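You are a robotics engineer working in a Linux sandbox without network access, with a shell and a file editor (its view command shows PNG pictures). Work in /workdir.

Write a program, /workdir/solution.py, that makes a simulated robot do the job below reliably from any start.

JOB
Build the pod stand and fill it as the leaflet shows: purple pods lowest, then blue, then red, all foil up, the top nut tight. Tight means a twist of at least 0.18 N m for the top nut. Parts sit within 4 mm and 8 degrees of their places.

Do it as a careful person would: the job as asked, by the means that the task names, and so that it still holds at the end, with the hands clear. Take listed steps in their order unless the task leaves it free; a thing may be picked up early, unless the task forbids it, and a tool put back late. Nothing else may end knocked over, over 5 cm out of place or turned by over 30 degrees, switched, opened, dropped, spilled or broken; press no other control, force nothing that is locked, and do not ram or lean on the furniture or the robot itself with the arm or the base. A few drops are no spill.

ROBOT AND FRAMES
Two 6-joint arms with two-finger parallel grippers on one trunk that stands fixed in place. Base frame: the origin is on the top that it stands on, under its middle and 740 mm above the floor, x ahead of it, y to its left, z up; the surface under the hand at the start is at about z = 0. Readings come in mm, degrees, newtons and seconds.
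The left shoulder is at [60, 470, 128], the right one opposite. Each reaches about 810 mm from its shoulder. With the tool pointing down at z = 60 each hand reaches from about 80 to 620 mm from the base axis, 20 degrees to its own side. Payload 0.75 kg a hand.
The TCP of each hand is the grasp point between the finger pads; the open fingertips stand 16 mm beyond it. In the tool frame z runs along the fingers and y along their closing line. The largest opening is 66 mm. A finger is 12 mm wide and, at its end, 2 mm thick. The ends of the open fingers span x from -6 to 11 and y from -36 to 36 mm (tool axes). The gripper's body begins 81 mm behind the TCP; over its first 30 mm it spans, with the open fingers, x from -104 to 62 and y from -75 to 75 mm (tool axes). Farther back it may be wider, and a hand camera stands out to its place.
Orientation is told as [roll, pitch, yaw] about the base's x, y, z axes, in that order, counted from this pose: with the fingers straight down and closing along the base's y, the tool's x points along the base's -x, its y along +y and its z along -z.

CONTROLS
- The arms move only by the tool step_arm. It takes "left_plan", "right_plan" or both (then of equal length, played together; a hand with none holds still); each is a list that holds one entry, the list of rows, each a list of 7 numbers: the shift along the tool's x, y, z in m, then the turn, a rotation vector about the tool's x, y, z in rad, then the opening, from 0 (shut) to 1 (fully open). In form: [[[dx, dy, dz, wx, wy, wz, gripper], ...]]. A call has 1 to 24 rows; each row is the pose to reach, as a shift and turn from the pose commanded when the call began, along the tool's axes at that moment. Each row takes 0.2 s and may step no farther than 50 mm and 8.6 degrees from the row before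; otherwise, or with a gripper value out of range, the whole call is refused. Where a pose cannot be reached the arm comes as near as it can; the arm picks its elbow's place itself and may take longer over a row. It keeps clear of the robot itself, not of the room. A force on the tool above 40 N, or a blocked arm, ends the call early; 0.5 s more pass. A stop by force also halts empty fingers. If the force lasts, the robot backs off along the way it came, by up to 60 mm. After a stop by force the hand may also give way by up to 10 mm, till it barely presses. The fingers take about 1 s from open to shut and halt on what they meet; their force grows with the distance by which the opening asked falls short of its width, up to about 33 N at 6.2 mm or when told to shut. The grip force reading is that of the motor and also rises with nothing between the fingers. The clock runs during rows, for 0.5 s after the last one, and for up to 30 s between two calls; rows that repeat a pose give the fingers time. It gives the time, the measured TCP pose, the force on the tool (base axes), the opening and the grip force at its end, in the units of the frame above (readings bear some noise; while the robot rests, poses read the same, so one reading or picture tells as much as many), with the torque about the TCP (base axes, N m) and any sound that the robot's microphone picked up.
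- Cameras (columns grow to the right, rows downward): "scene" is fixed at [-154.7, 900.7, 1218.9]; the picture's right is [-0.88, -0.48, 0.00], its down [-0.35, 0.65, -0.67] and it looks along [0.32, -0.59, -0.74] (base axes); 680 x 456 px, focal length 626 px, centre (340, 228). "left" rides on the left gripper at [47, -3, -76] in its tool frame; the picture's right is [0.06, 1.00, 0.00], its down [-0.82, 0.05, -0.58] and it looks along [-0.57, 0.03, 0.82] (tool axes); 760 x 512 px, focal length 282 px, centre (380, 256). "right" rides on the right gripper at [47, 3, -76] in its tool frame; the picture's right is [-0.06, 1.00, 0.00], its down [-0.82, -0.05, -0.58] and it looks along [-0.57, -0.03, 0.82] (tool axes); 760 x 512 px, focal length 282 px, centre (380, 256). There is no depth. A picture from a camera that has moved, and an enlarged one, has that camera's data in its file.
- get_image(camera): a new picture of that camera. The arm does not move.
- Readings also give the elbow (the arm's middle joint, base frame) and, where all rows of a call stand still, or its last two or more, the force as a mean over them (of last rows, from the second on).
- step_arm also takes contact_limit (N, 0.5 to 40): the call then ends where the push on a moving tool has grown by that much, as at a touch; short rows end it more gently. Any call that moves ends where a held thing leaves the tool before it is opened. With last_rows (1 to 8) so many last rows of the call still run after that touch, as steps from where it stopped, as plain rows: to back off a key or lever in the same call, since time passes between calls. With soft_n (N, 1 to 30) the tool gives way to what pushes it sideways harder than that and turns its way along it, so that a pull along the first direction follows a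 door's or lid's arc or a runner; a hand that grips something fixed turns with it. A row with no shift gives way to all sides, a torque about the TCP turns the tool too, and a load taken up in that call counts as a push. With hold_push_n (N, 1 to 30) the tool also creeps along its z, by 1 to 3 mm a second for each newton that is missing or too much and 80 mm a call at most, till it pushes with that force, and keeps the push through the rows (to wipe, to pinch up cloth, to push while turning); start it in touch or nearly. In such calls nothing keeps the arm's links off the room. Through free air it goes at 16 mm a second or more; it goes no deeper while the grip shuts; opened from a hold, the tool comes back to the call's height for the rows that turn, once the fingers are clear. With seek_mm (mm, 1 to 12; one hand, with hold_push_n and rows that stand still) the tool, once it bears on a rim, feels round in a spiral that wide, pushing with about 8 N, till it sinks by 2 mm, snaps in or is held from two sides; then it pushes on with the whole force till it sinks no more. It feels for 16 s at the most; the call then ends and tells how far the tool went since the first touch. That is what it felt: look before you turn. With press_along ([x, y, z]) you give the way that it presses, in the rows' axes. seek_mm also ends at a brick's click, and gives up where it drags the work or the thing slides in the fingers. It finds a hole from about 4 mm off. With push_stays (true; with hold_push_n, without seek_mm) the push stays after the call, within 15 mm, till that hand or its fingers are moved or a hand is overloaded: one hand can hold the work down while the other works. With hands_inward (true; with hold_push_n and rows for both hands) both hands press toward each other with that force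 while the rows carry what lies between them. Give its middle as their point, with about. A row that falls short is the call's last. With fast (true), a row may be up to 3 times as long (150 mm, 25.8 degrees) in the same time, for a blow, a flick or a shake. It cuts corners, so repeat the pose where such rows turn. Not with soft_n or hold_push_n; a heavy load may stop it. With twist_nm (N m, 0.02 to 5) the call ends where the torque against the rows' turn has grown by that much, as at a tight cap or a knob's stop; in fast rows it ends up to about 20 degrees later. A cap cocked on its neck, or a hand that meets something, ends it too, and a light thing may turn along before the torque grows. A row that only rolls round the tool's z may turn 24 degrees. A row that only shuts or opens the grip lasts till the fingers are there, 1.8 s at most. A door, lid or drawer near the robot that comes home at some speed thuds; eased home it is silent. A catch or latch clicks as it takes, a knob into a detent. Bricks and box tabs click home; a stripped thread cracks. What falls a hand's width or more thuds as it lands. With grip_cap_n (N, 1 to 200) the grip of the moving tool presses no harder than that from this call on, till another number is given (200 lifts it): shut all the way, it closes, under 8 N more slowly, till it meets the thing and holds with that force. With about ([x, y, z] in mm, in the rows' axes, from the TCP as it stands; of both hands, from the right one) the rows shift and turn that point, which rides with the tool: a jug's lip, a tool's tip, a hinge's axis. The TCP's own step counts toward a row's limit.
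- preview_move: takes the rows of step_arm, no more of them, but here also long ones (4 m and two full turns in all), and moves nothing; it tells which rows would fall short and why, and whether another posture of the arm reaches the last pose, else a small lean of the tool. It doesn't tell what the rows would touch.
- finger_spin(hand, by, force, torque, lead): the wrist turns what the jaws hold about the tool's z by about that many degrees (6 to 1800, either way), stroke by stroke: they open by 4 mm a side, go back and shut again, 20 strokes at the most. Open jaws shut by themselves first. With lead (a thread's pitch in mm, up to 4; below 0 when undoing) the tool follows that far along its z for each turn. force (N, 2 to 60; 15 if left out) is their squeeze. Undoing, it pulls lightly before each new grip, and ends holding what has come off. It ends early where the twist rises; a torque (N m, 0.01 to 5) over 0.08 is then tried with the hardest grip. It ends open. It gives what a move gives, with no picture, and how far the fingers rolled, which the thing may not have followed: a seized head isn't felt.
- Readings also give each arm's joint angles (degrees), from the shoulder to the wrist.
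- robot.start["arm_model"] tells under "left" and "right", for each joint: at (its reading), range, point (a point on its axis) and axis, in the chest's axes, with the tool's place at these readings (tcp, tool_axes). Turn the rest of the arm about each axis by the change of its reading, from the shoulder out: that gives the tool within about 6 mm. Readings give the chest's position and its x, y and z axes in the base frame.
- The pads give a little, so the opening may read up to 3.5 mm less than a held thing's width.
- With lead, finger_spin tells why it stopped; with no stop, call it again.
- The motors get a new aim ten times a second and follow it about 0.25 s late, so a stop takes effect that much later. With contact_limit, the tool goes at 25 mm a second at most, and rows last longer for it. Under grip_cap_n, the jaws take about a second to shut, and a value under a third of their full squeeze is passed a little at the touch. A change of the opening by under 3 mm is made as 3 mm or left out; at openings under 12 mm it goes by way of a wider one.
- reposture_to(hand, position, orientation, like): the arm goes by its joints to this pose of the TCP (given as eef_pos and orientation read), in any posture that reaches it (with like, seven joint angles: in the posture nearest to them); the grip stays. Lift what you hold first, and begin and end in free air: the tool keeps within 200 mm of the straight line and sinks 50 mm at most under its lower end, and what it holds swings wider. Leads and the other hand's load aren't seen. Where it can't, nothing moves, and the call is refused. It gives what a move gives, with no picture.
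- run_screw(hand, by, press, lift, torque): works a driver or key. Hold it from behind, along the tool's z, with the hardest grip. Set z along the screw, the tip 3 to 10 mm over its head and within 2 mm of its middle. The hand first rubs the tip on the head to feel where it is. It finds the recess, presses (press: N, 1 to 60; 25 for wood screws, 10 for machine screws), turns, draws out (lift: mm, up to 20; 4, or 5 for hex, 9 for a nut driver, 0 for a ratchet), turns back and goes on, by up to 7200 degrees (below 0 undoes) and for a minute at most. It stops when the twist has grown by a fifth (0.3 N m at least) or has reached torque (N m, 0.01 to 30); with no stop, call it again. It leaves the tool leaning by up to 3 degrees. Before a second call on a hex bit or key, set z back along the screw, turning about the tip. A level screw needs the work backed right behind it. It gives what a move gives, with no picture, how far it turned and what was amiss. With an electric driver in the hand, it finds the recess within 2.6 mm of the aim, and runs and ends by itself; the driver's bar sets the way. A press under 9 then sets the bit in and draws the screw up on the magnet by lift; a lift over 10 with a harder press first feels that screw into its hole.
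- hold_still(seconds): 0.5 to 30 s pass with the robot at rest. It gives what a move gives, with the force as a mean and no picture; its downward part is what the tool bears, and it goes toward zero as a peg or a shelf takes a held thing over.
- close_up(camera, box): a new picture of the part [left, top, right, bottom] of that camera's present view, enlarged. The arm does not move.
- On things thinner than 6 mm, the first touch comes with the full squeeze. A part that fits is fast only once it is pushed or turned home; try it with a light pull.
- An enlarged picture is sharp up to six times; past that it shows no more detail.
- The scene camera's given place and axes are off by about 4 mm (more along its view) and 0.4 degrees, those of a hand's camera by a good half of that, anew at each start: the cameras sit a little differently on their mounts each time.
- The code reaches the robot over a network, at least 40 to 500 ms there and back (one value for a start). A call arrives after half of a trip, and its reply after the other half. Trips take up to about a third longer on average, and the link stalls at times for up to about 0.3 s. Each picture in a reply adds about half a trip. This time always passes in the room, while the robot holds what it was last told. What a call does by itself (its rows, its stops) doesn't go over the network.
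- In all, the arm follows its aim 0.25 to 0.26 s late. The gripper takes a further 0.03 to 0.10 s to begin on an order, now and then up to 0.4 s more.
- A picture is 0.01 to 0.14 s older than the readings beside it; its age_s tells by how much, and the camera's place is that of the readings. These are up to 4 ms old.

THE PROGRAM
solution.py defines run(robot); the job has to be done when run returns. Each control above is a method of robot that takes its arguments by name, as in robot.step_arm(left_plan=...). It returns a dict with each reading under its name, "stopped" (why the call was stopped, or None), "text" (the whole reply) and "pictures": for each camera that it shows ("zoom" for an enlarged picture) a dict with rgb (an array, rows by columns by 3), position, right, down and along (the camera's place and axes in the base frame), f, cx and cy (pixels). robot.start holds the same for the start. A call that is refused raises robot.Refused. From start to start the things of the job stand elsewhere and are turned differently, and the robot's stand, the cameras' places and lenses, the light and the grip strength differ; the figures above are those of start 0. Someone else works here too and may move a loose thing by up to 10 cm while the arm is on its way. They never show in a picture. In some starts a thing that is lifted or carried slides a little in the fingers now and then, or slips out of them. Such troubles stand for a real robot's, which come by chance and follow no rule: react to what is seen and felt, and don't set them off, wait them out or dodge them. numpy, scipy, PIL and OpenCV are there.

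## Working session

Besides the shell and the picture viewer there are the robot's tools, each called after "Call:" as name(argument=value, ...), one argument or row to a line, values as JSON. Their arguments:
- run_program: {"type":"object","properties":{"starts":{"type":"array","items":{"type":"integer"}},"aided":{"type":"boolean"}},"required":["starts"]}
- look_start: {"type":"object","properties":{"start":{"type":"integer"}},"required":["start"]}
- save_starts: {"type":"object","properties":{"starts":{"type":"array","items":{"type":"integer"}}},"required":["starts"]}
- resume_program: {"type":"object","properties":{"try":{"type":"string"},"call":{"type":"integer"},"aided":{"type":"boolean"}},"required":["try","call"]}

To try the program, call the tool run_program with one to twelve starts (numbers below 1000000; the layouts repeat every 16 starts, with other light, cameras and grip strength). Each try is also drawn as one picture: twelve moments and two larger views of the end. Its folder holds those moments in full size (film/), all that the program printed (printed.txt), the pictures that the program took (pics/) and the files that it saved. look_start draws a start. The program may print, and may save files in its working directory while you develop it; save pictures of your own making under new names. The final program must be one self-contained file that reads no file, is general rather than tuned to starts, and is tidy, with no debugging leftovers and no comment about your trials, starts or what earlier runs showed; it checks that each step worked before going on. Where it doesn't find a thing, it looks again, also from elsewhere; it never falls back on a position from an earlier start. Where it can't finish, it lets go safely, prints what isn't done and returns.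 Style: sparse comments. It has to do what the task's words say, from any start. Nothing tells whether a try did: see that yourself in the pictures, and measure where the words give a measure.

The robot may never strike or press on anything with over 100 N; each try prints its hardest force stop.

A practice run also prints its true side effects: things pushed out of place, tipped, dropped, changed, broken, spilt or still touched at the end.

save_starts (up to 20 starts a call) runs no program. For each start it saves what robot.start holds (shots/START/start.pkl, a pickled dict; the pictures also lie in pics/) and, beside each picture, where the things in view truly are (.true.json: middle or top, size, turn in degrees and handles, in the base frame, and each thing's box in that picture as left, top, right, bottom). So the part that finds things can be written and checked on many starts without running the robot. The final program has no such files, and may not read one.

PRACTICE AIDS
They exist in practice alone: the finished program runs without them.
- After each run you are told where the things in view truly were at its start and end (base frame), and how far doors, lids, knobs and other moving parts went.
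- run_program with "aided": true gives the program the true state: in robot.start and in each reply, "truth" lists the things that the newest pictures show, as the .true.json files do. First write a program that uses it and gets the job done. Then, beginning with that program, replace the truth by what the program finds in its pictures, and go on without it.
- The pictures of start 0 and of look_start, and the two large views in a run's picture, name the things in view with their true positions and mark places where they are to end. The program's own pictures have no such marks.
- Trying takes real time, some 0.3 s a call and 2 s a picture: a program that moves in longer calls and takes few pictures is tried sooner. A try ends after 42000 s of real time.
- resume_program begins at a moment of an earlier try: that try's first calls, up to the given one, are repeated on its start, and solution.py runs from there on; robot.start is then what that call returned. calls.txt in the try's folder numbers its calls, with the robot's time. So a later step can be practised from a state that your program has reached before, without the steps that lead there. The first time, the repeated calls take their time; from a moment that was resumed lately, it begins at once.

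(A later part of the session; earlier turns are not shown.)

```bash
cd /workdir && cat src/30_arm.py src/40_world.py
```

```text
# ---------------------------------------------------------------- arms

UPPER, FORE, HAND, BEND = 305.94, 300.0, 199.7, 11.31 * DEG
JOINT_RANGE = np.array([(-168, 168), (-100, 66), (10, 168), (-168, 168), (20, 120), (-168, 168)]) * DEG
OPEN = 66.0
# how far the joint zeros, the foot's place and lean and the camera's mount may be from what is read
ERROR_SPREAD = np.r_[np.array([0.5, 0.5, 0.5, 3, 3, 3]) * DEG, 7, 7, 3, 0.3 * DEG, 0.3 * DEG, 3, 3, 3, [0.3 * DEG] * 3]


def tool_of(q):
    fore = rz(q[0]) @ ry(q[1] + q[2])
    R = fore @ rz(q[3]) @ ry(q[4]) @ rz(q[5])
    return pose(UPPER * (rz(q[0]) @ ry(q[1] + BEND))[:, 2] + FORE * fore[:, 2] + HAND * R[:, 2], R)


def joints_of(T):
    wrist = T[:3, 3] - HAND * T[:3, 2]
    d = np.linalg.norm(wrist)
    lean = np.arctan2(np.hypot(wrist[0], wrist[1]), wrist[2])
    a, b = (np.arccos(np.clip((u * u + d * d - v * v) / (2 * u * d), -1, 1)) for u, v in ((UPPER, FORE), (FORE, UPPER)))
    swing = np.arctan2(wrist[1], wrist[0])
    M = (rz(swing) @ ry(lean + b)).T @ T[:3, :3]
    return np.array([swing, lean - a - BEND, a + b + BEND, np.arctan2(M[1, 2], M[0, 2]),
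                     np.arccos(np.clip(M[2, 2], -1, 1)), np.arctan2(M[2, 1], -M[2, 0])]) if a > 0 else None


class Friction:
    """Learns by how much each motor's aim has to lead its joint."""

    def __init__(self):
        self.extra = np.zeros((6, 2))  # added to the sag and to the drag
        self.cov = np.tile(np.eye(2) * (0.15 * DEG) ** 2, (6, 1, 1))

    def band(self, q):
        T = tool_of(q)
        out = rz(q[0])[:, 0]
        load = (UPPER * np.sin(q[1] + BEND) + out @ (2 * T[:3, 3] - HAND * T[:3, 2])) / 1070
        sag = np.array([0, -1.05 * load, -0.57, 0, -0.45 * out @ T[:3, 2], 0]) * DEG
        drag = np.array([0.25, 0.7 * max(load, 0.3), 0.42, 0.12, 0.13, 0.25]) * DEG
        return sag + self.extra[:, 0], np.maximum(drag + self.extra[:, 1], 0.03 * DEG)

    def learn(self, before, q, aim, side):
        sag, drag = self.band(q)
        surprise = aim - q - sag - side * drag
        travel = min(np.abs(q - before).max() / (20 * DEG), 1)
        for j in np.flatnonzero((np.abs(side) > 0.99) & (((q - before) * side > 0.3 * DEG) | (surprise * side > 0))):
            P = self.cov[j] + np.diag([0.02 + 0.06 * travel, 0.015]) ** 2 * DEG ** 2
            h = np.array([1, side[j]])
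            gain = P @ h / (h @ P @ h + ((0.09 if j < 3 else 0.18) * DEG) ** 2)
            self.extra[j] = np.clip(self.extra[j] + gain * surprise[j], -0.7 * DEG, 0.7 * DEG)
            self.cov[j] = P - np.outer(gain, h @ P)


class Interrupted(Trouble):
    """The robot ended a move early."""


class Arm:
    def __init__(self, robot, side):
        self.robot, self.side = robot, side
        self.sign = 1 if side == "left" else -1
        self.shoulder = pose((60, 470 * self.sign, 128))
        self.errors = np.zeros(len(ERROR_SPREAD))
        self.friction = Friction()
        self.opening = OPEN
        self.held = self.grip = self.grasp = self.aim = None
        self.attempts = 0  # to seat the held thing
        self.note(robot.start)
        picture = robot.start["pictures"][side]
        self.white = table_colour(picture["rgb"])
        self.mount = inverse(self.shoulder @ tool_of(self.q)) @ View(picture, self.white).told

    def note(self, reply):
        self.reply = reply
        R = Rotation.from_euler("xyz", self.reading("orientation"), degrees=True).as_matrix() @ TOOL_DOWN
        self.q = joints_of(inverse(self.shoulder) @ pose(self.reading("eef_pos"), R))
        self.width = float(self.reading("grip_width"))

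    def reading(self, name):
        return np.array(self.reply[f"{self.side}_{name}"], float)

    def foot(self, errors):
        return nudged(self.shoulder, errors[6:9], (errors[9], errors[10], 0))

    def tool(self, q=None, errors=None):
        """Where the tool truly is at these joint readings."""
        q, errors = self.q if q is None else q, self.errors if errors is None else errors
        return self.foot(errors) @ tool_of(q + errors[:6])

    def camera(self, q, errors):
        return self.tool(q, errors) @ self.mount @ pose(errors[11:14], turn(errors[14:17]))

    def joints(self, T):
        q = joints_of(inverse(self.foot(self.errors)) @ T)
        if q is not None:
            q = q - self.errors[:6]
            if (JOINT_RANGE[:, 0] < q).all() and (q < JOINT_RANGE[:, 1]).all():
                return q

    def load(self):
        """Where the held thing is."""
        return self.tool() @ self.grasp

    def look(self, towards=None, zoom=1.0):
        """A picture, enlarged around a point if one is given."""
        if towards is None:
            picture = self.robot.get_image(camera=self.side)["pictures"][self.side]
        else:
            whole = View(self.robot.start["pictures"][self.side], self.white)
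            whole.T = self.camera(self.q, self.errors)
            half = whole.size / zoom / 2
            middle = np.clip(whole.project(towards)[0], half, whole.size - half)
            box = [int(round(v)) for v in np.r_[middle - half, middle + half]]
            picture = self.robot.close_up(camera=self.side, box=box)["pictures"]["zoom"]
        view = View(picture, self.white)
        view.arm = self
        view.q = self.q = joints_of(inverse(self.shoulder) @ view.told @ inverse(self.mount))
        view.T = self.camera(self.q, self.errors)
        view.fingers = [(finger_shape(self.width), self.tool())]
        return view

    def anchor(self):
        """Gives the motors a known aim at the place where the arm is."""
        aim = self.q + self.friction.band(self.q)[0]
        T = self.shoulder @ tool_of(aim)
        angles = Rotation.from_matrix(T[:3, :3] @ TOOL_DOWN).as_euler("xyz", degrees=True)
        try:
            self.note(self.robot.reposture_to(hand=self.side, position=T[:3, 3].tolist(), orientation=angles.tolist(),
                                              like=self.reading("joint angles").tolist()))
        except self.robot.Refused:
            aim = self.q
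        self.aim = aim

    def play(self, aims, **options):
        back = inverse(tool_of(self.aim))
        steps = [back @ tool_of(aim) for aim in aims]
        rows = [np.r_[T[:3, 3] / 1000, turn_of(T[:3, :3]), self.opening / OPEN].tolist() for T in steps]
        try:
            self.note(self.robot.step_arm(**{self.side + "_plan": [rows]}, **options))
        except self.robot.Refused as refusal:
            self.aim = None
            raise Trouble(f"a move was refused: {refusal}")
        self.aim = aims[-1]
        if self.reply["stopped"] or "out of reach" in self.reply["text"]:
            self.aim = None
            raise Interrupted(self.reply["stopped"] or "a pose is out of reach")

    def follow(self, path, stride=34.0, touching=False, **options):
        """Eases through a list of joint positions, at most stride mm a row."""
        fine = [self.q]
        for q in path:
            fine += list(np.linspace(fine[-1], q, 2 + int(np.abs(q - fine[-1]).max() / (3 * DEG)))[1:])
        tools = [tool_of(q) for q in fine]
        steps = np.array([difference(B, A) for A, B in zip(tools, tools[1:])])
        rows = np.maximum(np.linalg.norm(steps[:, :3], axis=1) / stride,
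                          np.linalg.norm(steps[:, 3:], axis=1) / min(stride * 0.5 * DEG, 6.3 * DEG))
        along = np.r_[0, np.cumsum(rows + 1e-9)]
        bounds = np.linspace(0, along[-1], 2 + int(along[-1] / 20))
        for begin, end in zip(bounds, bounds[1:]):
            n = int(np.ceil(end - begin))
            shares = np.r_[0.5, np.ones(n - 1), 0.5] if n > 1 else np.ones(1)
            marks = begin + (end - begin) * np.cumsum(shares) / shares.sum()
            stations = [np.array([np.interp(m, along, c) for c in np.transpose(fine)]) for m in marks]
            self.lead(stations, touching, **options)

    def lead(self, stations, touching=False, **options):
        """One row for each station, with the motors aimed ahead by what weight and friction take."""
        if any(q is None for q in stations):
            raise Trouble("a pose is out of reach")
        if self.aim is None:
            self.anchor()
        before = last = self.q
        sag, drag = self.friction.band(last)
        side = np.clip((self.aim - last - sag) / drag, -1, 1)
        aims = []
        for q in stations:
            side = np.clip(side + (q - last) / (np.array([3, 3, 4, 15, 15, 25]) * 0.01 * DEG), -1, 1)
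            sag, drag = self.friction.band(q)
            aims.append(q + sag + 0.95 * side * drag)
            last = q
        self.play(aims + aims[-1:], **options)
        if not touching:
            self.friction.learn(before, self.q, self.aim, side)

    def line(self, T, start=None):
        """Joint positions along the straight way to a tool pose, or None where it is out of reach."""
        start = self.tool() if start is None else start
        d = difference(T, start)
        n = 1 + int(max(np.linalg.norm(d[:3]) / 8, np.linalg.norm(d[3:]) / (4 * DEG)))
        path = [self.joints(nudged(start, d[:3] * k / n, d[3:] * k / n)) for k in range(1, n + 1)]
        return None if any(q is None for q in path) else path

    def glide(self, T, stride=16.0, start=None, **options):
        path = self.line(T, start)
        if path is None:
            raise Trouble("a pose is out of reach")
        self.follow(path, stride, **options)

    def settle(self, T, within=0.6, tries=5):
        for _ in range(tries):
            d = difference(T, self.tool()) / (1, 1, 1.5, 1.2 * DEG, 1.2 * DEG, 1.2 * DEG)
            if max(np.linalg.norm(d[:3]), np.linalg.norm(d[3:])) < within:
                break
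            self.glide(T, 8.0)

    def set_fingers(self, opening, force=200):
        if self.aim is None:
            self.anchor()
        self.opening = min(opening, OPEN)
        self.play([self.aim] * 2, grip_cap_n=force)


# ---------------------------------------------------------------- calibration

def group_sightings(views, within):
    """Sorts the fits of all views into things; returns the things and rows of (view, thing, fit)."""
    things, rows = [], []
    for k, fit in sorted(((k, fit) for k, view in enumerate(views) for fit in view.fits), key=lambda row: -row[1].size):
        seen = views[k].T @ inverse(fit.eye) @ fit.T
        alike = [(apart(seen, thing.T), i) for i, thing in enumerate(things)
                 if thing.kind.colour == fit.kind.colour and abs(thing.kind.height - fit.kind.height) < 5]
        distance, i = min(alike, default=(np.inf, 0))
        if distance > within:
            i = len(things)
            things.append(Thing(fit.kind, level(seen), fit.size))
        if things[i].kind is fit.kind:
            rows.append((k, i, fit))
    return things, rows


def adjust(arms, views, within):
    """Finds the arms' errors and the things' places that best explain all the views together."""
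    things, rows = group_sightings(views, within)
    n = len(ERROR_SPREAD)
    jitter = np.r_[[0.4] * 3, [0.08 * DEG] * 3]
    prior = np.r_[np.tile(ERROR_SPREAD, 2), np.tile(jitter, len(views)), np.tile((300, 300, 3), len(things))]
    x = np.zeros(len(prior))
    x[:2 * n] = np.concatenate([arm.errors for arm in arms])
    first_thing = 2 * n + 6 * len(views)
    for looseness in (8, 8, 4, 2, 1, 0.5, 0.3, 0.3):
        H, g, cameras = np.diag(prior ** -2), -x / prior ** 2, []
        for k, view in enumerate(views):
            own = arms.index(view.arm) * n + np.arange(n)
            shake = 2 * n + 6 * k + np.arange(6)
            C = view.arm.camera(view.q, x[own])
            rates = np.array([difference(view.arm.camera(view.q, x[own] + d), C) for d in np.eye(n) * 1e-5]).T * 1e5
            cameras.append((nudged(C, x[shake[:3]], x[shake[3:]]), np.c_[rates, np.eye(6)], np.r_[own, shake]))
        for k, i, fit in rows:
            C, rates, columns = cameras[k]
            place = first_thing + 3 * i + np.arange(3)
            seen = C @ inverse(fit.eye) @ fit.T
            T = nudged(things[i].T, (*x[place[:2]], 0), UP * x[place[2]])
            r = difference(seen, matched(fit.kind, T, seen))
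            lever = np.eye(6)
            lever[:3, 3:] = np.cross(np.eye(3), seen[:3, 3] - C[:3, 3]).T
            J = np.c_[lever @ rates, -np.eye(6)[:, [0, 1, 5]]]
            yaw_doubt = {TIER: 0.4, POST: 3, BASE: 3}.get(fit.kind, 300) * DEG
            W = np.linalg.inv(2 * fit.cov + spread(looseness, (1.5 * DEG, 1.5 * DEG, yaw_doubt + looseness * 0.3 * DEG)))
            W /= 1 + (r @ W @ r / 12) ** 2 if looseness < 8 else 1 + r @ W @ r / 60
            columns = np.r_[columns, place]
            H[np.ix_(columns, columns)] += J.T @ W @ J
            g[columns] -= J.T @ W @ r
        x += np.linalg.solve(H, g)
    for a, arm in enumerate(arms):
        arm.errors = x[a * n:(a + 1) * n]
    for view in views:
        view.T = view.arm.camera(view.q, view.arm.errors)
        view.fingers = [(finger_shape(OPEN), view.arm.tool(view.q))]
    cov = np.linalg.inv(H)
    return [cov[a * n:(a + 1) * n, a * n:(a + 1) * n] for a in range(2)]


# ---------------------------------------------------------------- the room

# tool poses (x, y, z, heading, tilt) of the right arm that show its half of the table; mirrored for the left
LOOKOUTS = [(330, -100, 200, 60, 28), (440, -110, 200, 15, 25), (390, -230, 200, -30, 8), (420, -390, 210, 5, 12),
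            (300, -250, 200, 100, 10), (250, -120, 190, 115, 22), (350, -150, 170, 50, -2), (270, -290, 215, 30, -22),
            (380, -410, 195, -40, -20), (290, -420, 220, -20, -24), (150, -210, 260, 5, -20)]
PARKED = (300, -400, 230, 15, -10)
RAIL_ENDS = np.array([(0, 64, -89, 46), (0, -64, -89, 46)], float)  # the robot keeps these farther from its body
FIXED = np.array([(0, 0, 55, 900)] + [(705, y, 42, 110) for y in range(110, 540, 35)], float)


def lookout(arm, x, y, z, heading, tilt):
    return arm.joints(hand_pose((x, -arm.sign * y, z), -arm.sign * heading * DEG, tilt * DEG))


def hand_balls(width):
    """Balls (x, y, z, radius) that cover the hand, in the tool frame."""
    z = np.linspace(16, -58, 9)
    across, thick = (np.interp(-z, (-16, 25, 58), v) for v in ((6, 14, 17), (2, 22, 34)))
    fingers = [np.c_[a * across + 2, side * (width / 2 + b * thick), z, 0 * z]
               for a in (-1, 0, 1) for b in (0, 1) for side in (-1, 1)]
    rail = [(x, y, -89, 17) for x in (-11, 11) for y in np.linspace(-64, 64, 8)]
    sliders = [(x, side * (width / 2 + y), -69, 15) for x in (-10, 10) for y in (8, 24) for side in (-1, 1)]
    cameras = [(48, 0, -84, 20), (28, 0, -88, 18), (-45, 0, -128, 24), (-80, -13, -121, 32), (-80, 13, -121, 32)]
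    return np.vstack(fingers + [rail, sliders, cameras, [(0, 0, z, 43) for z in (-118, -145, -172, -HAND)]])


def thing_balls(kind):
    rims = [ring(r - 3, z, int(6 + r / 2)) + (x, y, 0) for x, y, r, top in kind.drums for z in (3, top - 3)]
    points = np.vstack(rims + [[(x, y, 3) for x, y in kind.drums[:, :2]], ring(kind.radius / 2, 3, 12)])
    return np.c_[points, np.full(len(points), 3.0)]


def moved_balls(T, balls):
    return np.c_[carry(T, balls[:, :3]), balls[:, 3]]


def link_balls(arm, q):
    """Balls along the forearm and the upper arm."""
    foot, (swing, shoulder, elbow) = arm.foot(arm.errors), (q + arm.errors[:6])[:3]
    knee, bend, fore = ((rz(swing) @ ry(a))[:, 2] for a in (shoulder, shoulder + BEND, shoulder + elbow))
    points = [UPPER * bend + s * fore for s in np.linspace(FORE - 50, 0, 5)] + [s * knee for s in np.linspace(300, 0, 6)]
    return np.c_[carry(foot, points), np.full(len(points), 38.0)]


def gap_to_drums(balls, drums):
    side = np.hypot(balls[:, :1] - drums[:, 0], balls[:, 1:2] - drums[:, 1]) - drums[:, 2]
    above = balls[:, 2:3] - drums[:, 3]
    outside = np.hypot(np.maximum(side, 0), np.maximum(above, 0))
    return (outside + np.minimum(np.maximum(side, above), 0) - balls[:, 3:]).min(initial=np.inf)


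def gap_to_balls(balls, others):
    return (cdist(balls[:, :3], others[:, :3]) - balls[:, 3:] - others[:, 3]).min()


def gap_to_room(balls):
    x, y, z, r = balls.T
    leaflet = np.maximum.reduce([0.9 * (568 - x) + 0.42 * z, y + 45, z - 290])
    return min((np.minimum(leaflet, y + 606) - r).min(), gap_to_drums(balls, FIXED))


class Thing:
    def __init__(self, kind, T, size=0.0):
        self.kind, self.T, self.size = kind, T, size

    def stands(self):
        return lean_of(self.T) < 6 * DEG and self.T[2, 3] < 6

    def drums(self):
        if lean_of(self.T) < 20 * DEG:
            drums = self.kind.drums
            return np.c_[carry(self.T, drums[:, :3] * (1, 1, 0))[:, :2], drums[:, 2], drums[:, 3] + self.T[2, 3]]
        balls = moved_balls(self.T, thing_balls(self.kind))
        return np.c_[balls[:, :2], np.full(len(balls), 6), balls[:, 2] + 3]


def level(T, z=0.0):
    return standing(T[0, 3], T[1, 3], z, yaw_of(T))


def grounded(T, cov):
    """The likeliest pose near T that stands flat on the table."""
    known = [2, 3, 4]
    change = cov[:, known] @ np.linalg.solve(cov[np.ix_(known, known)] + np.diag([0.3, 1e-5, 1e-5]),
                                             difference(level(T), T)[known])
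    return level(nudged(T, change[:3], change[3:]))


def matched(kind, T, like):
    """Of the poses that look the same as T, the one nearest to like."""
    yaw = yaw_of(inverse(T) @ like)
    return T @ standing(0, 0, 0, yaw - wrap(yaw, QUARTER) if kind.square else yaw)


class Bench:
    """The two arms and what is known of the things on the table."""

    def __init__(self, robot):
        self.robot = robot
        self.arms = [Arm(robot, "left"), Arm(robot, "right")]
        self.loose, self.built = [], []
        self.last_seen = {}
        self.tried = []  # the grips tried since the stand last grew

    def other(self, arm):
        return self.arms[arm is self.arms[0]]

    def room(self, arm, width=None, without=(), load=None, floor=0.0, alone=False):
        """A function that tells how far the arm keeps from everything at given joint positions."""
        own = hand_balls(max(arm.width, arm.opening) if width is None else width)
        if load:
            own = np.vstack([own, moved_balls(load[1], thing_balls(load[0]))])
        drums = np.vstack([np.zeros((0, 4))] + [t.drums() for t in self.loose + self.built if t not in without])
        other = self.other(arm)
        other_at = lookout(other, *PARKED) if alone else other.q
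        partner = np.vstack([link_balls(other, other_at), moved_balls(other.tool(other_at), hand_balls(OPEN))[::3]])
        feet = np.array([(*a.shoulder[:2, 3], r, top) for a in self.arms for r, top in ((108, 25), (90, 165))])

        def clearance(q):
            H = arm.tool(q)
            hand, links = moved_balls(H, own), link_balls(arm, q)
            both = np.vstack([hand, links[:5]])
            solid = hand if floor else hand[hand[:, 3] > 5]
            return min(gap_to_drums(both, drums), gap_to_room(both), gap_to_drums(hand, feet),
                       gap_to_drums(moved_balls(H, RAIL_ENDS), feet[1::2]),
                       gap_to_balls(both, partner) - 20, gap_to_balls(hand, links[6:]),
                       (solid[:, 2] - solid[:, 3]).min() - floor, 3 * (links[5, 1] + 566) if arm.sign < 0 else np.inf)
        return clearance

    def route(self, arm, goal):
        """Joint positions that lead to the goal well clear of everything."""
        clearance = self.room(arm, load=arm.held and (arm.held.kind, arm.grasp), floor=28)
        ends = [(arm.tool(q)[:3, 3], clearance(q) - 2) for q in (arm.q, goal)]

        def spare(a, b):
            n = 3 + int((np.abs(b - a) / (1.5, 1.5, 1.5, 5, 4, 6)).max() / DEG)
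            for q in np.linspace(a, b, n)[1:-1]:
                p = arm.tool(q)[:3, 3]
                yield clearance(q) - min(25, *(gap + 0.25 * np.linalg.norm(p - end) for end, gap in ends))

        def above(q, dz):
            T = raised(arm.tool(q), dz)
            inward = unit((arm.shoulder - T)[:3, 3] * (1, 1, 0))
            options = (arm.joints(nudged(T, inward * d)) for d in (0, 30, 60, 100))
            return next((option for option in options if option is not None), q)

        def ways():
            yield [goal]
            for dz in (40, 80, 130, 180):
                start, middle, end = (above(q, dz) for q in (arm.q, (arm.q + goal) / 2, goal))
                yield from ([middle, goal], [start, goal], [end, goal], [start, end, goal])
            for spot in [PARKED] + LOOKOUTS:
                via = above(lookout(arm, *spot), 30)
                yield from ([via, goal], [above(arm.q, 70), via, above(goal, 70), goal])

        for way in ways():
            if all(gap >= 0 for a, b in zip([arm.q] + way, way) for gap in spare(a, b)):
                return way
        raise Trouble("there is no clear way for the arm")

    def go(self, arm, goal, stride=34.0):
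        if goal is None:
            raise Trouble("a pose is out of reach")
        for _ in range(3):
            for q in self.route(arm, goal):
                arm.follow([q], stride)
            if np.abs(arm.q - goal).max() < 2.5 * DEG:
                return
            arm.aim = None
        raise Trouble("the arm did not get where it was sent")

    def park(self, arm):
        goal = lookout(arm, *PARKED)
        if np.abs(arm.q - goal).max() > 8 * DEG:
            self.go(arm, goal)

    def survey(self):
        """Looks over the table with both hands, learning the arms' errors and where the things are."""
        views = []
        for arm in self.arms:
            self.park(self.other(arm))
            for spot in LOOKOUTS:
                self.go(arm, lookout(arm, *spot))
                views.append(arm.look())
        for slack, rounds in ((15, (50, 20)), (6, (12,))):
            for view in views:
                view.fits = view.find(slack)
            for within in rounds:
                adjust(self.arms, views, within)
        for view in views:
            self.take_in(view, view.fits)

    def forget(self, thing):
        self.last_seen[thing.kind] = carry(thing.T, thing.kind.core)
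        if thing in self.loose:
            self.loose.remove(thing)

    def take_in(self, view, fits):
        """Brings the list of loose things up to date with what a view shows."""
        found = []
        for fit in fits:
            T = grounded(view.T @ inverse(fit.eye) @ fit.T, fit.cov)
            if self.built and (fit.kind is BASE or apart(T, self.built[0].T) < 60):
                if fit.kind is BASE and len(self.built) == 1 and apart(T, self.built[0].T) > 6:
                    self.built[0].T = T
                continue
            same = min(self.loose, key=lambda thing: apart(T, thing.T), default=None)
            doubt = np.clip(3000 / fit.size, 8, 30)
            if same is None or apart(T, same.T) > max(doubt, 25):
                same = Thing(fit.kind, T)
                self.loose.append(same)
            if fit.size > 0.7 * same.size or apart(T, same.T) > doubt:
                same.kind, same.T, same.size = fit.kind, T, fit.size
            found.append(same)
        everything = self.loose + self.built
        for thing in [t for t in self.loose if t not in found]:
            if view.shows_bare(thing.kind, thing.T, outlines(t for t in everything if t is not thing)):
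                self.forget(thing)
```

```bash
cd /workdir && cat src/50_plan.py src/60_watch.py
```

```text
# ---------------------------------------------------------------- choosing grips

class Grip:
    """The point at this height on a thing's axis is held this far beyond the TCP."""

    def __init__(self, height, beyond, width, spare, force):
        self.height, self.beyond, self.width, self.force = height, beyond, width, force
        self.taking, self.leaving = width + spare, width + 9

    def hand(self, T, heading, tilt):
        return hand_pose(carry(T, self.height * UP), heading, tilt) @ pose((-2, 0, -self.beyond))

    def holds(self, width):
        return -5 < width - self.width < 5.5


GRIPS = {TIER: Grip(8, 13, 32, 11, 200), POST: Grip(33, 4, 28, 16, 200), TOP_POST: Grip(33, 4, 28, 16, 200),
         LID: Grip(10.5, 13, 32, 16, 200), NUT: Grip(17.5, 9, 28, 16, 200),
         **{pod: Grip(26.4, 9, 38, 15, 8) for pod in PODS}}
FALLEN_GRIPS = {POST: Grip(30, 9, 28, 18, 200), TOP_POST: Grip(30, 9, 28, 18, 200), NUT: Grip(16, 11, 28, 18, 200),
                **{pod: Grip(16, 11, 35.5, 20, 8) for pod in PODS}}
FINGERTIPS = np.array([(x, y, 16) for x in (-4, 8) for y in (-20, 20)], float)
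HEADINGS = np.arange(24) * 15 * DEG
TILTS = np.array([26, 19, 33, 11, 40, 2, 47, -10, -20]) * DEG
LIFT = 55


class Seat:
    """Where a thing is to go, and how far it sinks from the first touch until it is there."""

    def __init__(self, T, depth=0.0):
        self.T, self.depth, self.height = T, depth, T[2, 3]
        self.hover = max(depth + 17, 38)


class Option:
    """A way to take a thing, with the places on the table where it can be left or the angle it can be turned by."""

    def __init__(self, cost, thing, arm, grip, heading, tilt, seats=(), span=0.0):
        self.cost, self.thing, self.arm, self.grip, self.heading, self.tilt = cost, thing, arm, grip, heading, tilt
        self.seats, self.span, self.T = seats, span, thing.T

    def resembles(self, other):
        return (self.arm is other.arm and apart(self.T, other.T) < 15 and abs(self.tilt - other.tilt) < 10 * DEG
                and abs(wrap(self.heading - other.heading)) < 35 * DEG)


def drawn_back(H):
    return raised(H, 28) @ pose((0, 0, -42))


def strain(q):
    """Grows as the arm nears full stretch, a straight wrist or a joint's end."""
    q = q / DEG
    excess = [38 - q[2], 40 - q[4], (q[4] - 105) / 2, (abs(q[3]) - 40) / 3, (abs(q[5]) - 60) / 6, (q[2] - 140) / 2]
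    return (np.maximum(excess, 0) ** 2).sum() / 100 + abs(q[5]) / 150


class Planner(Bench):
    def cheapest(self, options):
        return min((option for option in options if np.isfinite(option.cost)), default=None,
                   key=lambda option: option.cost + 4 * sum(map(option.resembles, self.tried)))

    def rater(self, arm, thing, width, lift):
        """A function that rates a tool pose for taking or leaving the thing; inf where it cannot be done."""
        clearance = self.room(arm, width, without=[thing], alone=True)

        def rate(H):
            joints = []
            for T in (raised(H, lift), H, drawn_back(H), raised(H, 15)):
                joints.append(arm.joints(T))
                if joints[-1] is None or carry(T, FINGERTIPS)[:, 2].min() < 0:
                    return np.inf
            gap = min(clearance(q) for q in joints)
            return max(map(strain, joints)) + max(0, 10 - gap) ** 2 / 16 if gap > 1.5 else np.inf
        return rate

    def direct_options(self, thing, seats):
        """The ways to take an upright thing that also serve to seat it."""
        kind, grip = thing.kind, GRIPS[thing.kind]
        usable = [k for k in range(24) if kind is not TIER or k % 6 == 3]

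        def costs(rate, T, tilt):
            table = np.full(24, np.inf)
            table[usable] = [rate(grip.hand(T, yaw_of(T) + HEADINGS[k], tilt)) for k in usable]
            return table

        for arm in self.arms if lean_of(thing.T) < 10 * DEG else ():
            take, leave = self.rater(arm, thing, grip.taking, LIFT), self.rater(arm, thing, grip.leaving, seats[0].hover)
            for tilt in TILTS:
                taking = costs(take, thing.T, tilt)
                if np.isinf(taking).all():
                    continue
                leaving = np.min([costs(leave, seat.T, tilt) for seat in seats], 0)
                keyed = np.tile(leaving.reshape(4, 6).min(0), 4)
                leaving = keyed if kind.square else keyed.max() if kind is TOP_POST else leaving.min()
                total = taking + leaving + ((tilt - 24 * DEG) / (12 * DEG)) ** 2
                yield from (Option(total[k], thing, arm, grip, yaw_of(thing.T) + HEADINGS[k], tilt) for k in usable)

    def free_spots(self, arm, thing):
        """A few roomy places on the table, well within the arm's reach and away from the stand."""
        x, y = (a.ravel() for a in np.mgrid[150:541:15, -420:421:15])
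        drums = np.vstack([t.drums() for t in self.loose + self.built if t is not thing] + [FIXED])
        gap = (np.hypot(x[:, None] - drums[:, 0], y[:, None] - drums[:, 1]) - drums[:, 2]).min(1) - thing.kind.radius
        stand, reach = (np.hypot(x - T[0, 3], y - T[1, 3]) for T in (self.built[0].T, arm.shoulder))
        away = np.hypot(x - thing.T[0, 3], y - thing.T[1, 3])
        cost = np.abs(reach - 480) + 0.2 * away + 4 * np.maximum(70 - gap, 0) + 3 * np.maximum(230 - stand, 0)
        cost[(gap < 22) | (stand < 165) | (np.hypot(x, y) < 190) | ((x + thing.kind.radius > 510) & (y < 0))] = np.inf
        spots = []
        while len(spots) < 3 and np.isfinite(cost).any():
            i = cost.argmin()
            spots.append(np.array([x[i], y[i], 0.0]))
            cost[np.hypot(x - x[i], y - y[i]) < 90] = np.inf
        return spots

    def shifting_options(self, thing):
        """The ways to take a thing and leave it at a free place, turned towards upright if it is not."""
        kind, lean, lie = thing.kind, lean_of(thing.T), lie_of(thing.T)
        grip = GRIPS[kind] if lean < 40 * DEG else FALLEN_GRIPS.get(kind)
        if lean < 10 * DEG or kind.radius > 30:
            turns = [(yaw_of(thing.T) + h, 0, 0) for h in (HEADINGS[3::6] if kind is TIER else HEADINGS)]
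        elif lean > 150 * DEG:
            turns = [(h, side * 85 * DEG, 0) for h in HEADINGS for side in (-1, 1)]
        else:
            turns = [(lie + np.pi * (side < 0), side * (min(lean, 95 * DEG) - short * 11 * DEG), short)
                     for side in (-1, 1) for short in (0, 1)]
        for arm in self.arms if grip else ():
            take, leave = self.rater(arm, thing, grip.taking, LIFT), self.rater(arm, thing, grip.leaving, 38)
            spots, rated = self.free_spots(arm, thing), {}
            for tilt in np.arange(-42, 57, 7) * DEG if spots else ():
                for heading, pitch, short in turns:
                    H = grip.hand(thing.T, heading, tilt)
                    if not -45 * DEG < tilt + pitch < 60 * DEG or np.isinf(cost := take(H)):
                        continue
                    cost += 1.5 * short + ((tilt + pitch / 2 - 12 * DEG) / (25 * DEG)) ** 2
                    R = turn(-pitch * H[:3, 1]) @ thing.T[:3, :3] if pitch else rz(yaw_of(thing.T))
                    seats = [Seat(kind.resting(R, spot)) for spot in spots]
                    if (tilt, pitch) not in rated:
                        rated[tilt, pitch] = min(leave(turned(seat.T, yaw) @ inverse(thing.T) @ H)
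                                                 for seat in seats for yaw in HEADINGS[::2])
                    yield Option(cost + rated[tilt, pitch], thing, arm, grip, heading, tilt, seats)

    def seating(self, arm, seats):
        """The seat and its turn that suit the thing as it is held."""
        thing = arm.held
        rate = self.rater(arm, thing, arm.grip.leaving, seats[0].hover)
        keyed = seats[0].depth and (thing.kind.square or thing.kind is TOP_POST)
        cost, i, yaw = min((rate(turned(seat.T, yaw) @ inverse(arm.grasp)), i, yaw)
                           for i, seat in enumerate(seats) for yaw in (HEADINGS[::6] if keyed else HEADINGS))
        if np.isinf(cost):
            raise Trouble(f"the {thing.kind.name} cannot be seated as it is held")
        return Seat(turned(seats[i].T, yaw), seats[i].depth)

    def strokes(self, nut):
        """The ways to turn the nut; the longer, the cheaper."""
        grip = GRIPS[NUT]
        for arm in self.arms:
            rate = self.rater(arm, nut, grip.taking, 12)
            for tilt in TILTS[TILTS > 15 * DEG]:
                costs = np.tile([rate(grip.hand(nut.T, heading, tilt)) for heading in HEADINGS], 2)
                yield from (Option(costs[k:k + n + 1].max() - n, nut, arm, grip, (k + n) * 15 * DEG, tilt, span=n * 15 * DEG)
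                            for k in range(24) for n in range(3, 8))

    def viewpoints(self, point, arms):
        """Arms and joint positions that show a point from different sides, the easiest first."""
        rows, chosen = [], []
        for arm in arms:
            clearance = self.room(arm, OPEN, floor=60, alone=True)
            for heading in HEADINGS:
                for tilt in np.array([-20, 0, 20, 40]) * DEG:
                    q = arm.joints(hand_pose(point, heading, tilt) @ pose((-5, 0, -115)))
                    if q is not None and clearance(q) > 15:
                        rows.append((strain(q) + ((tilt - 12 * DEG) / (30 * DEG)) ** 2, heading, arm, q))
        for cost, heading, arm, q in sorted(rows, key=lambda row: row[0]):
            if cost < 12 and all(abs(wrap(heading - other)) > 55 * DEG for other, _, _ in chosen):
                chosen.append((heading, arm, q))
        return [(arm, q) for _, arm, q in chosen[:4]]

    def lookouts(self, point):
        """Arms and joint positions that show the whole table between them, those near a point first."""
        rows = []
        for arm in self.arms:
            clearance = self.room(arm, OPEN, alone=True)
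            for x, y, z, heading, tilt in LOOKOUTS:
                options = (lookout(arm, x, y, z + dz, heading, tilt) for dz in (0, 50, 100))
                q = next((q for q in options if q is not None and clearance(q) > 20), None)
                if q is not None:
                    rows.append((arm.sign * point[1] < 0, np.hypot(x - point[0], -arm.sign * y - point[1]), arm, q))
        return [row[2:] for row in sorted(rows, key=lambda row: row[:2])]


# ---------------------------------------------------------------- keeping track

STEPS = [TIER] + [PODS[0]] * 4 + [POST, TIER] + [PODS[1]] * 4 + [POST, TIER] + [PODS[2]] * 4 + [TOP_POST, LID, NUT]
CUP_FLOOR = 3.5
THREAD = 7.3  # the nut slides down the stud until it is this high above the lid


class Watcher(Planner):
    def parts(self, *kinds):
        return [thing for thing in self.built if thing.kind in kinds]

    def steps_left(self):
        left = list(STEPS)
        for thing in self.built[1:]:
            left.remove(thing.kind)
        return left

    def seats_for(self, kind):
        if kind in PODS:
            cups = [self.parts(TIER)[PODS.index(kind)].T @ pose(cup + CUP_FLOOR * UP) for cup in CUPS]
            return [Seat(T, 13.5 - CUP_FLOOR) for T in cups if all(apart(T, pod.T) > 15 for pod in self.parts(kind))]
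        if kind in (LID, NUT):
            post = self.parts(TOP_POST)[0].T
            return [Seat(raised(post, 44), 29) if kind is LID else Seat(raised(post, 61 + THREAD), 12 - THREAD)]
        peg = self.parts(BASE, POST)[-1]
        foot = peg.kind.height - 30
        return [Seat(raised(peg.T, foot), 30) if kind is TIER else Seat(raised(peg.T, foot + 14), 16)]

    def uppermost(self):
        """The top tier with its peg and all that is on it."""
        tiers = self.parts(TIER)
        return [thing for thing in self.built if not tiers or thing.T[2, 3] > tiers[-1].T[2, 3] - 44.5]

    def top(self):
        return np.r_[self.built[0].T[:2, 3], max(thing.T[2, 3] + thing.kind.drums[0, 3] for thing in self.built)]

    def strays(self):
        """Loose things that lie on the stand."""
        return [thing for thing in self.loose
                if apart(thing.T, self.built[0].T) < 85 and carry(thing.T, thing.kind.core)[2] > thing.kind.core[2] + 9]

    def missing(self, kind):
        return sum(thing.kind is kind for thing in self.loose + self.built) < kind.count

    def around(self, arm, without=None):
        """Outlines of all that may hide a thing from this arm's camera."""
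        things = outlines(thing for thing in self.loose + self.built if thing is not without)
        return things + [(arm.held.kind.shape, arm.load())] if arm.held else things

    def scan(self, arm):
        view = arm.look()
        cover = outlines(self.built + [thing for thing in self.loose if not thing.stands()])
        self.take_in(view, view.find(3, cover + ([(arm.held.kind.shape, arm.load())] if arm.held else [])))
        return view

    def scan_from(self, arm, q):
        self.park(self.other(arm))
        arm.opening = OPEN
        self.go(arm, q)
        return self.scan(arm)

    def sight(self, view, thing):
        """Measures a loose thing closely; False if it is not there."""
        if thing.stands():
            prior = spread((6, 6, 1), np.array([0.4, 0.4, 6]) * DEG)
        else:
            prior = spread((5, 5, 5 if thing in self.strays() else 2), 8 * DEG)
        fit = view.fit_well(thing.kind, thing.T, prior, 4, self.around(view.arm, thing), 3 if thing.stands() else 15)
        if fit.good < thing.kind.fair or fit.seen < 0.3:
            return False
        thing.T, thing.size = fit.T, fit.size
        if thing.stands():
            thing.T = level(fit.T)
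        return True

    def sight_held(self, view):
        """Measures how a thing sits in the fingers; False if it is not seen there."""
        arm, kind = view.arm, view.arm.held.kind
        guess, closing = arm.load(), arm.tool()[:3, 1]
        axes = np.c_[unit(np.cross(closing, guess[:3, 2])), closing, guess[:3, 2]]
        near, far = (spread((3 * k, 1.5, 3 * k), np.array([1.5, 4, 4 if kind.square else 0.01]) * k * DEG, axes) for k in (1, 3))
        fit = view.fit_well(kind, guess, near, 5)
        if fit.good < kind.fair + 0.15:
            fit = max(fit, view.fit_well(kind, guess, far, 6, tries=25), key=lambda other: other.good + 0.05 * (other is fit))
        if fit.good > kind.fair:
            arm.grasp = inverse(arm.tool()) @ fit.T
        return fit.good > kind.fair

    def outline_of_stand(self):
        frame = level(self.built[0].T, self.top()[2])
        return Assembly([(shape, inverse(frame) @ T) for shape, T in outlines(self.uppermost())]), frame

    def move_stand(self, change):
        for thing in self.built:
            thing.T = change @ thing.T

    def sight_stand(self, view):
        """Follows the stand by its upper parts; returns how the view shows it moved, None if it is not there."""
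        stand, frame = self.outline_of_stand()
        cover = outlines(self.strays()) + ([(view.arm.held.kind.shape, view.arm.load())] if view.arm.held else [])
        fit = view.fit_well(stand, frame, spread((2, 2, 1), np.array([0.25, 0.25, 2]) * DEG), 3, cover, 4)
        if fit.size < (90 if fit.good > 0.7 else 200):
            return np.eye(4)
        if fit.good < 0.36:
            return None
        flat = level(fit.T, frame[2, 3])
        self.move_stand(flat @ inverse(frame))
        view.T = flat @ inverse(fit.T) @ view.T
        return fit.T @ inverse(frame)

    def find_stand(self, view):
        """Looks for the stand within a hand's width of where it was."""
        stand, frame = self.outline_of_stand()
        prior = spread((15, 15, 1), np.array([0.25, 0.25, 15]) * DEG)
        fits = [view.fit(stand, nudged(frame, (x, y, 0), UP * yaw * DEG), prior, 10) for yaw in (0, 30, -30)
                for x in range(-100, 101, 25) for y in range(-100, 101, 25) if np.hypot(x, y) < 115]
        fit = max(fits, key=lambda fit: fit.good * min(fit.size, 600))
        if fit.good > 0.45 and fit.size > 300:
            self.move_stand(level(fit.T, frame[2, 3]) @ inverse(frame))
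            return self.sight_stand(view)

    def judge(self, view, thing, T):
        """Whether a thing is at this pose (None if the view cannot tell), and the pose that it is seen in."""
        kind = thing.kind
        prior = spread((1.5, 1.5, 4), np.array([3, 3, 4 if kind.square else 0.01]) * DEG)
        fit = view.fit_well(kind, T, prior, 4, self.around(view.arm, thing), 4)
        height, lean = (4.5, 9) if kind in PODS else (3.0, 5)
        there = apart(fit.T, T) < 4 and abs(fit.T[2, 3] - T[2, 3]) < height and lean_of(fit.T) < lean * DEG
        return bool(there and fit.good > kind.fair) if fit.seen > 0.45 else None, fit.T

    def adopt(self, view, thing):
        """Adds a thing to the stand if it is the next one and is seen in its seat."""
        if thing not in self.strays() or thing.kind is not self.steps_left()[0]:
            return False
        seat = min(self.seats_for(thing.kind), key=lambda seat: apart(seat.T, thing.T))
        there, seen = self.judge(view, thing, matched(thing.kind, seat.T, thing.T))
        if there:
            thing.T = standing(*seat.T[:3, 3], yaw_of(seen))
            self.loose.remove(thing)
            self.built.append(thing)
        return bool(there)

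    def exposed(self):
        """The parts of the stand that nothing covers."""
        tiers, lids = self.parts(TIER), self.parts(LID)
        return [thing for thing in self.built[1:] if thing.T[2, 3] > (lids or tiers)[-1].T[2, 3] - 1]

    def inspect(self):
        """Makes sure where the stand is, and takes the parts that have left their seats off its list."""
        doubts, found = dict.fromkeys(self.exposed(), 0), False
        for arm, q in self.viewpoints(self.top(), [arm for arm in self.arms if not arm.held]):
            view = self.scan_from(arm, q)
            if self.sight_stand(view) is None and self.find_stand(view) is None:
                continue
            found = True
            for thing in list(doubts):
                there, _ = self.judge(view, thing, thing.T)
                if there:
                    del doubts[thing]
                elif there is not None:
                    doubts[thing] += 1
            for thing in self.strays():
                self.adopt(view, thing)
            if not doubts:
                break
        if not found:
            raise Trouble("the stand was not found")
        for thing in [thing for thing in doubts if doubts[thing] > 1]:
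            for gone in [t for t in self.built if t is thing or (thing.kind not in PODS and t.T[2, 3] > thing.T[2, 3])]:
                self.built.remove(gone)
                self.forget(gone)

    def search(self, kind):
        """Looks for a thing, first around the place where it was last seen and then all over the table."""
        point = np.r_[self.last_seen.get(kind, (340, 0))[:2], 15]
        places = self.viewpoints(point, self.arms)[:3] + self.lookouts(point)
        if self.built and np.hypot(*(point - self.top())[:2]) < 130:
            places = self.viewpoints(self.top(), self.arms)[:2] + places
        for arm, q in places:
            view = self.scan_from(arm, q)
            if self.missing(kind) and (fit := view.find_fallen(kind, self.loose + self.built, self.built)):
                self.loose.append(Thing(kind, fit.T, fit.size))
            if not self.missing(kind):
                return
        raise Trouble(f"a {kind.name} was not found")
```

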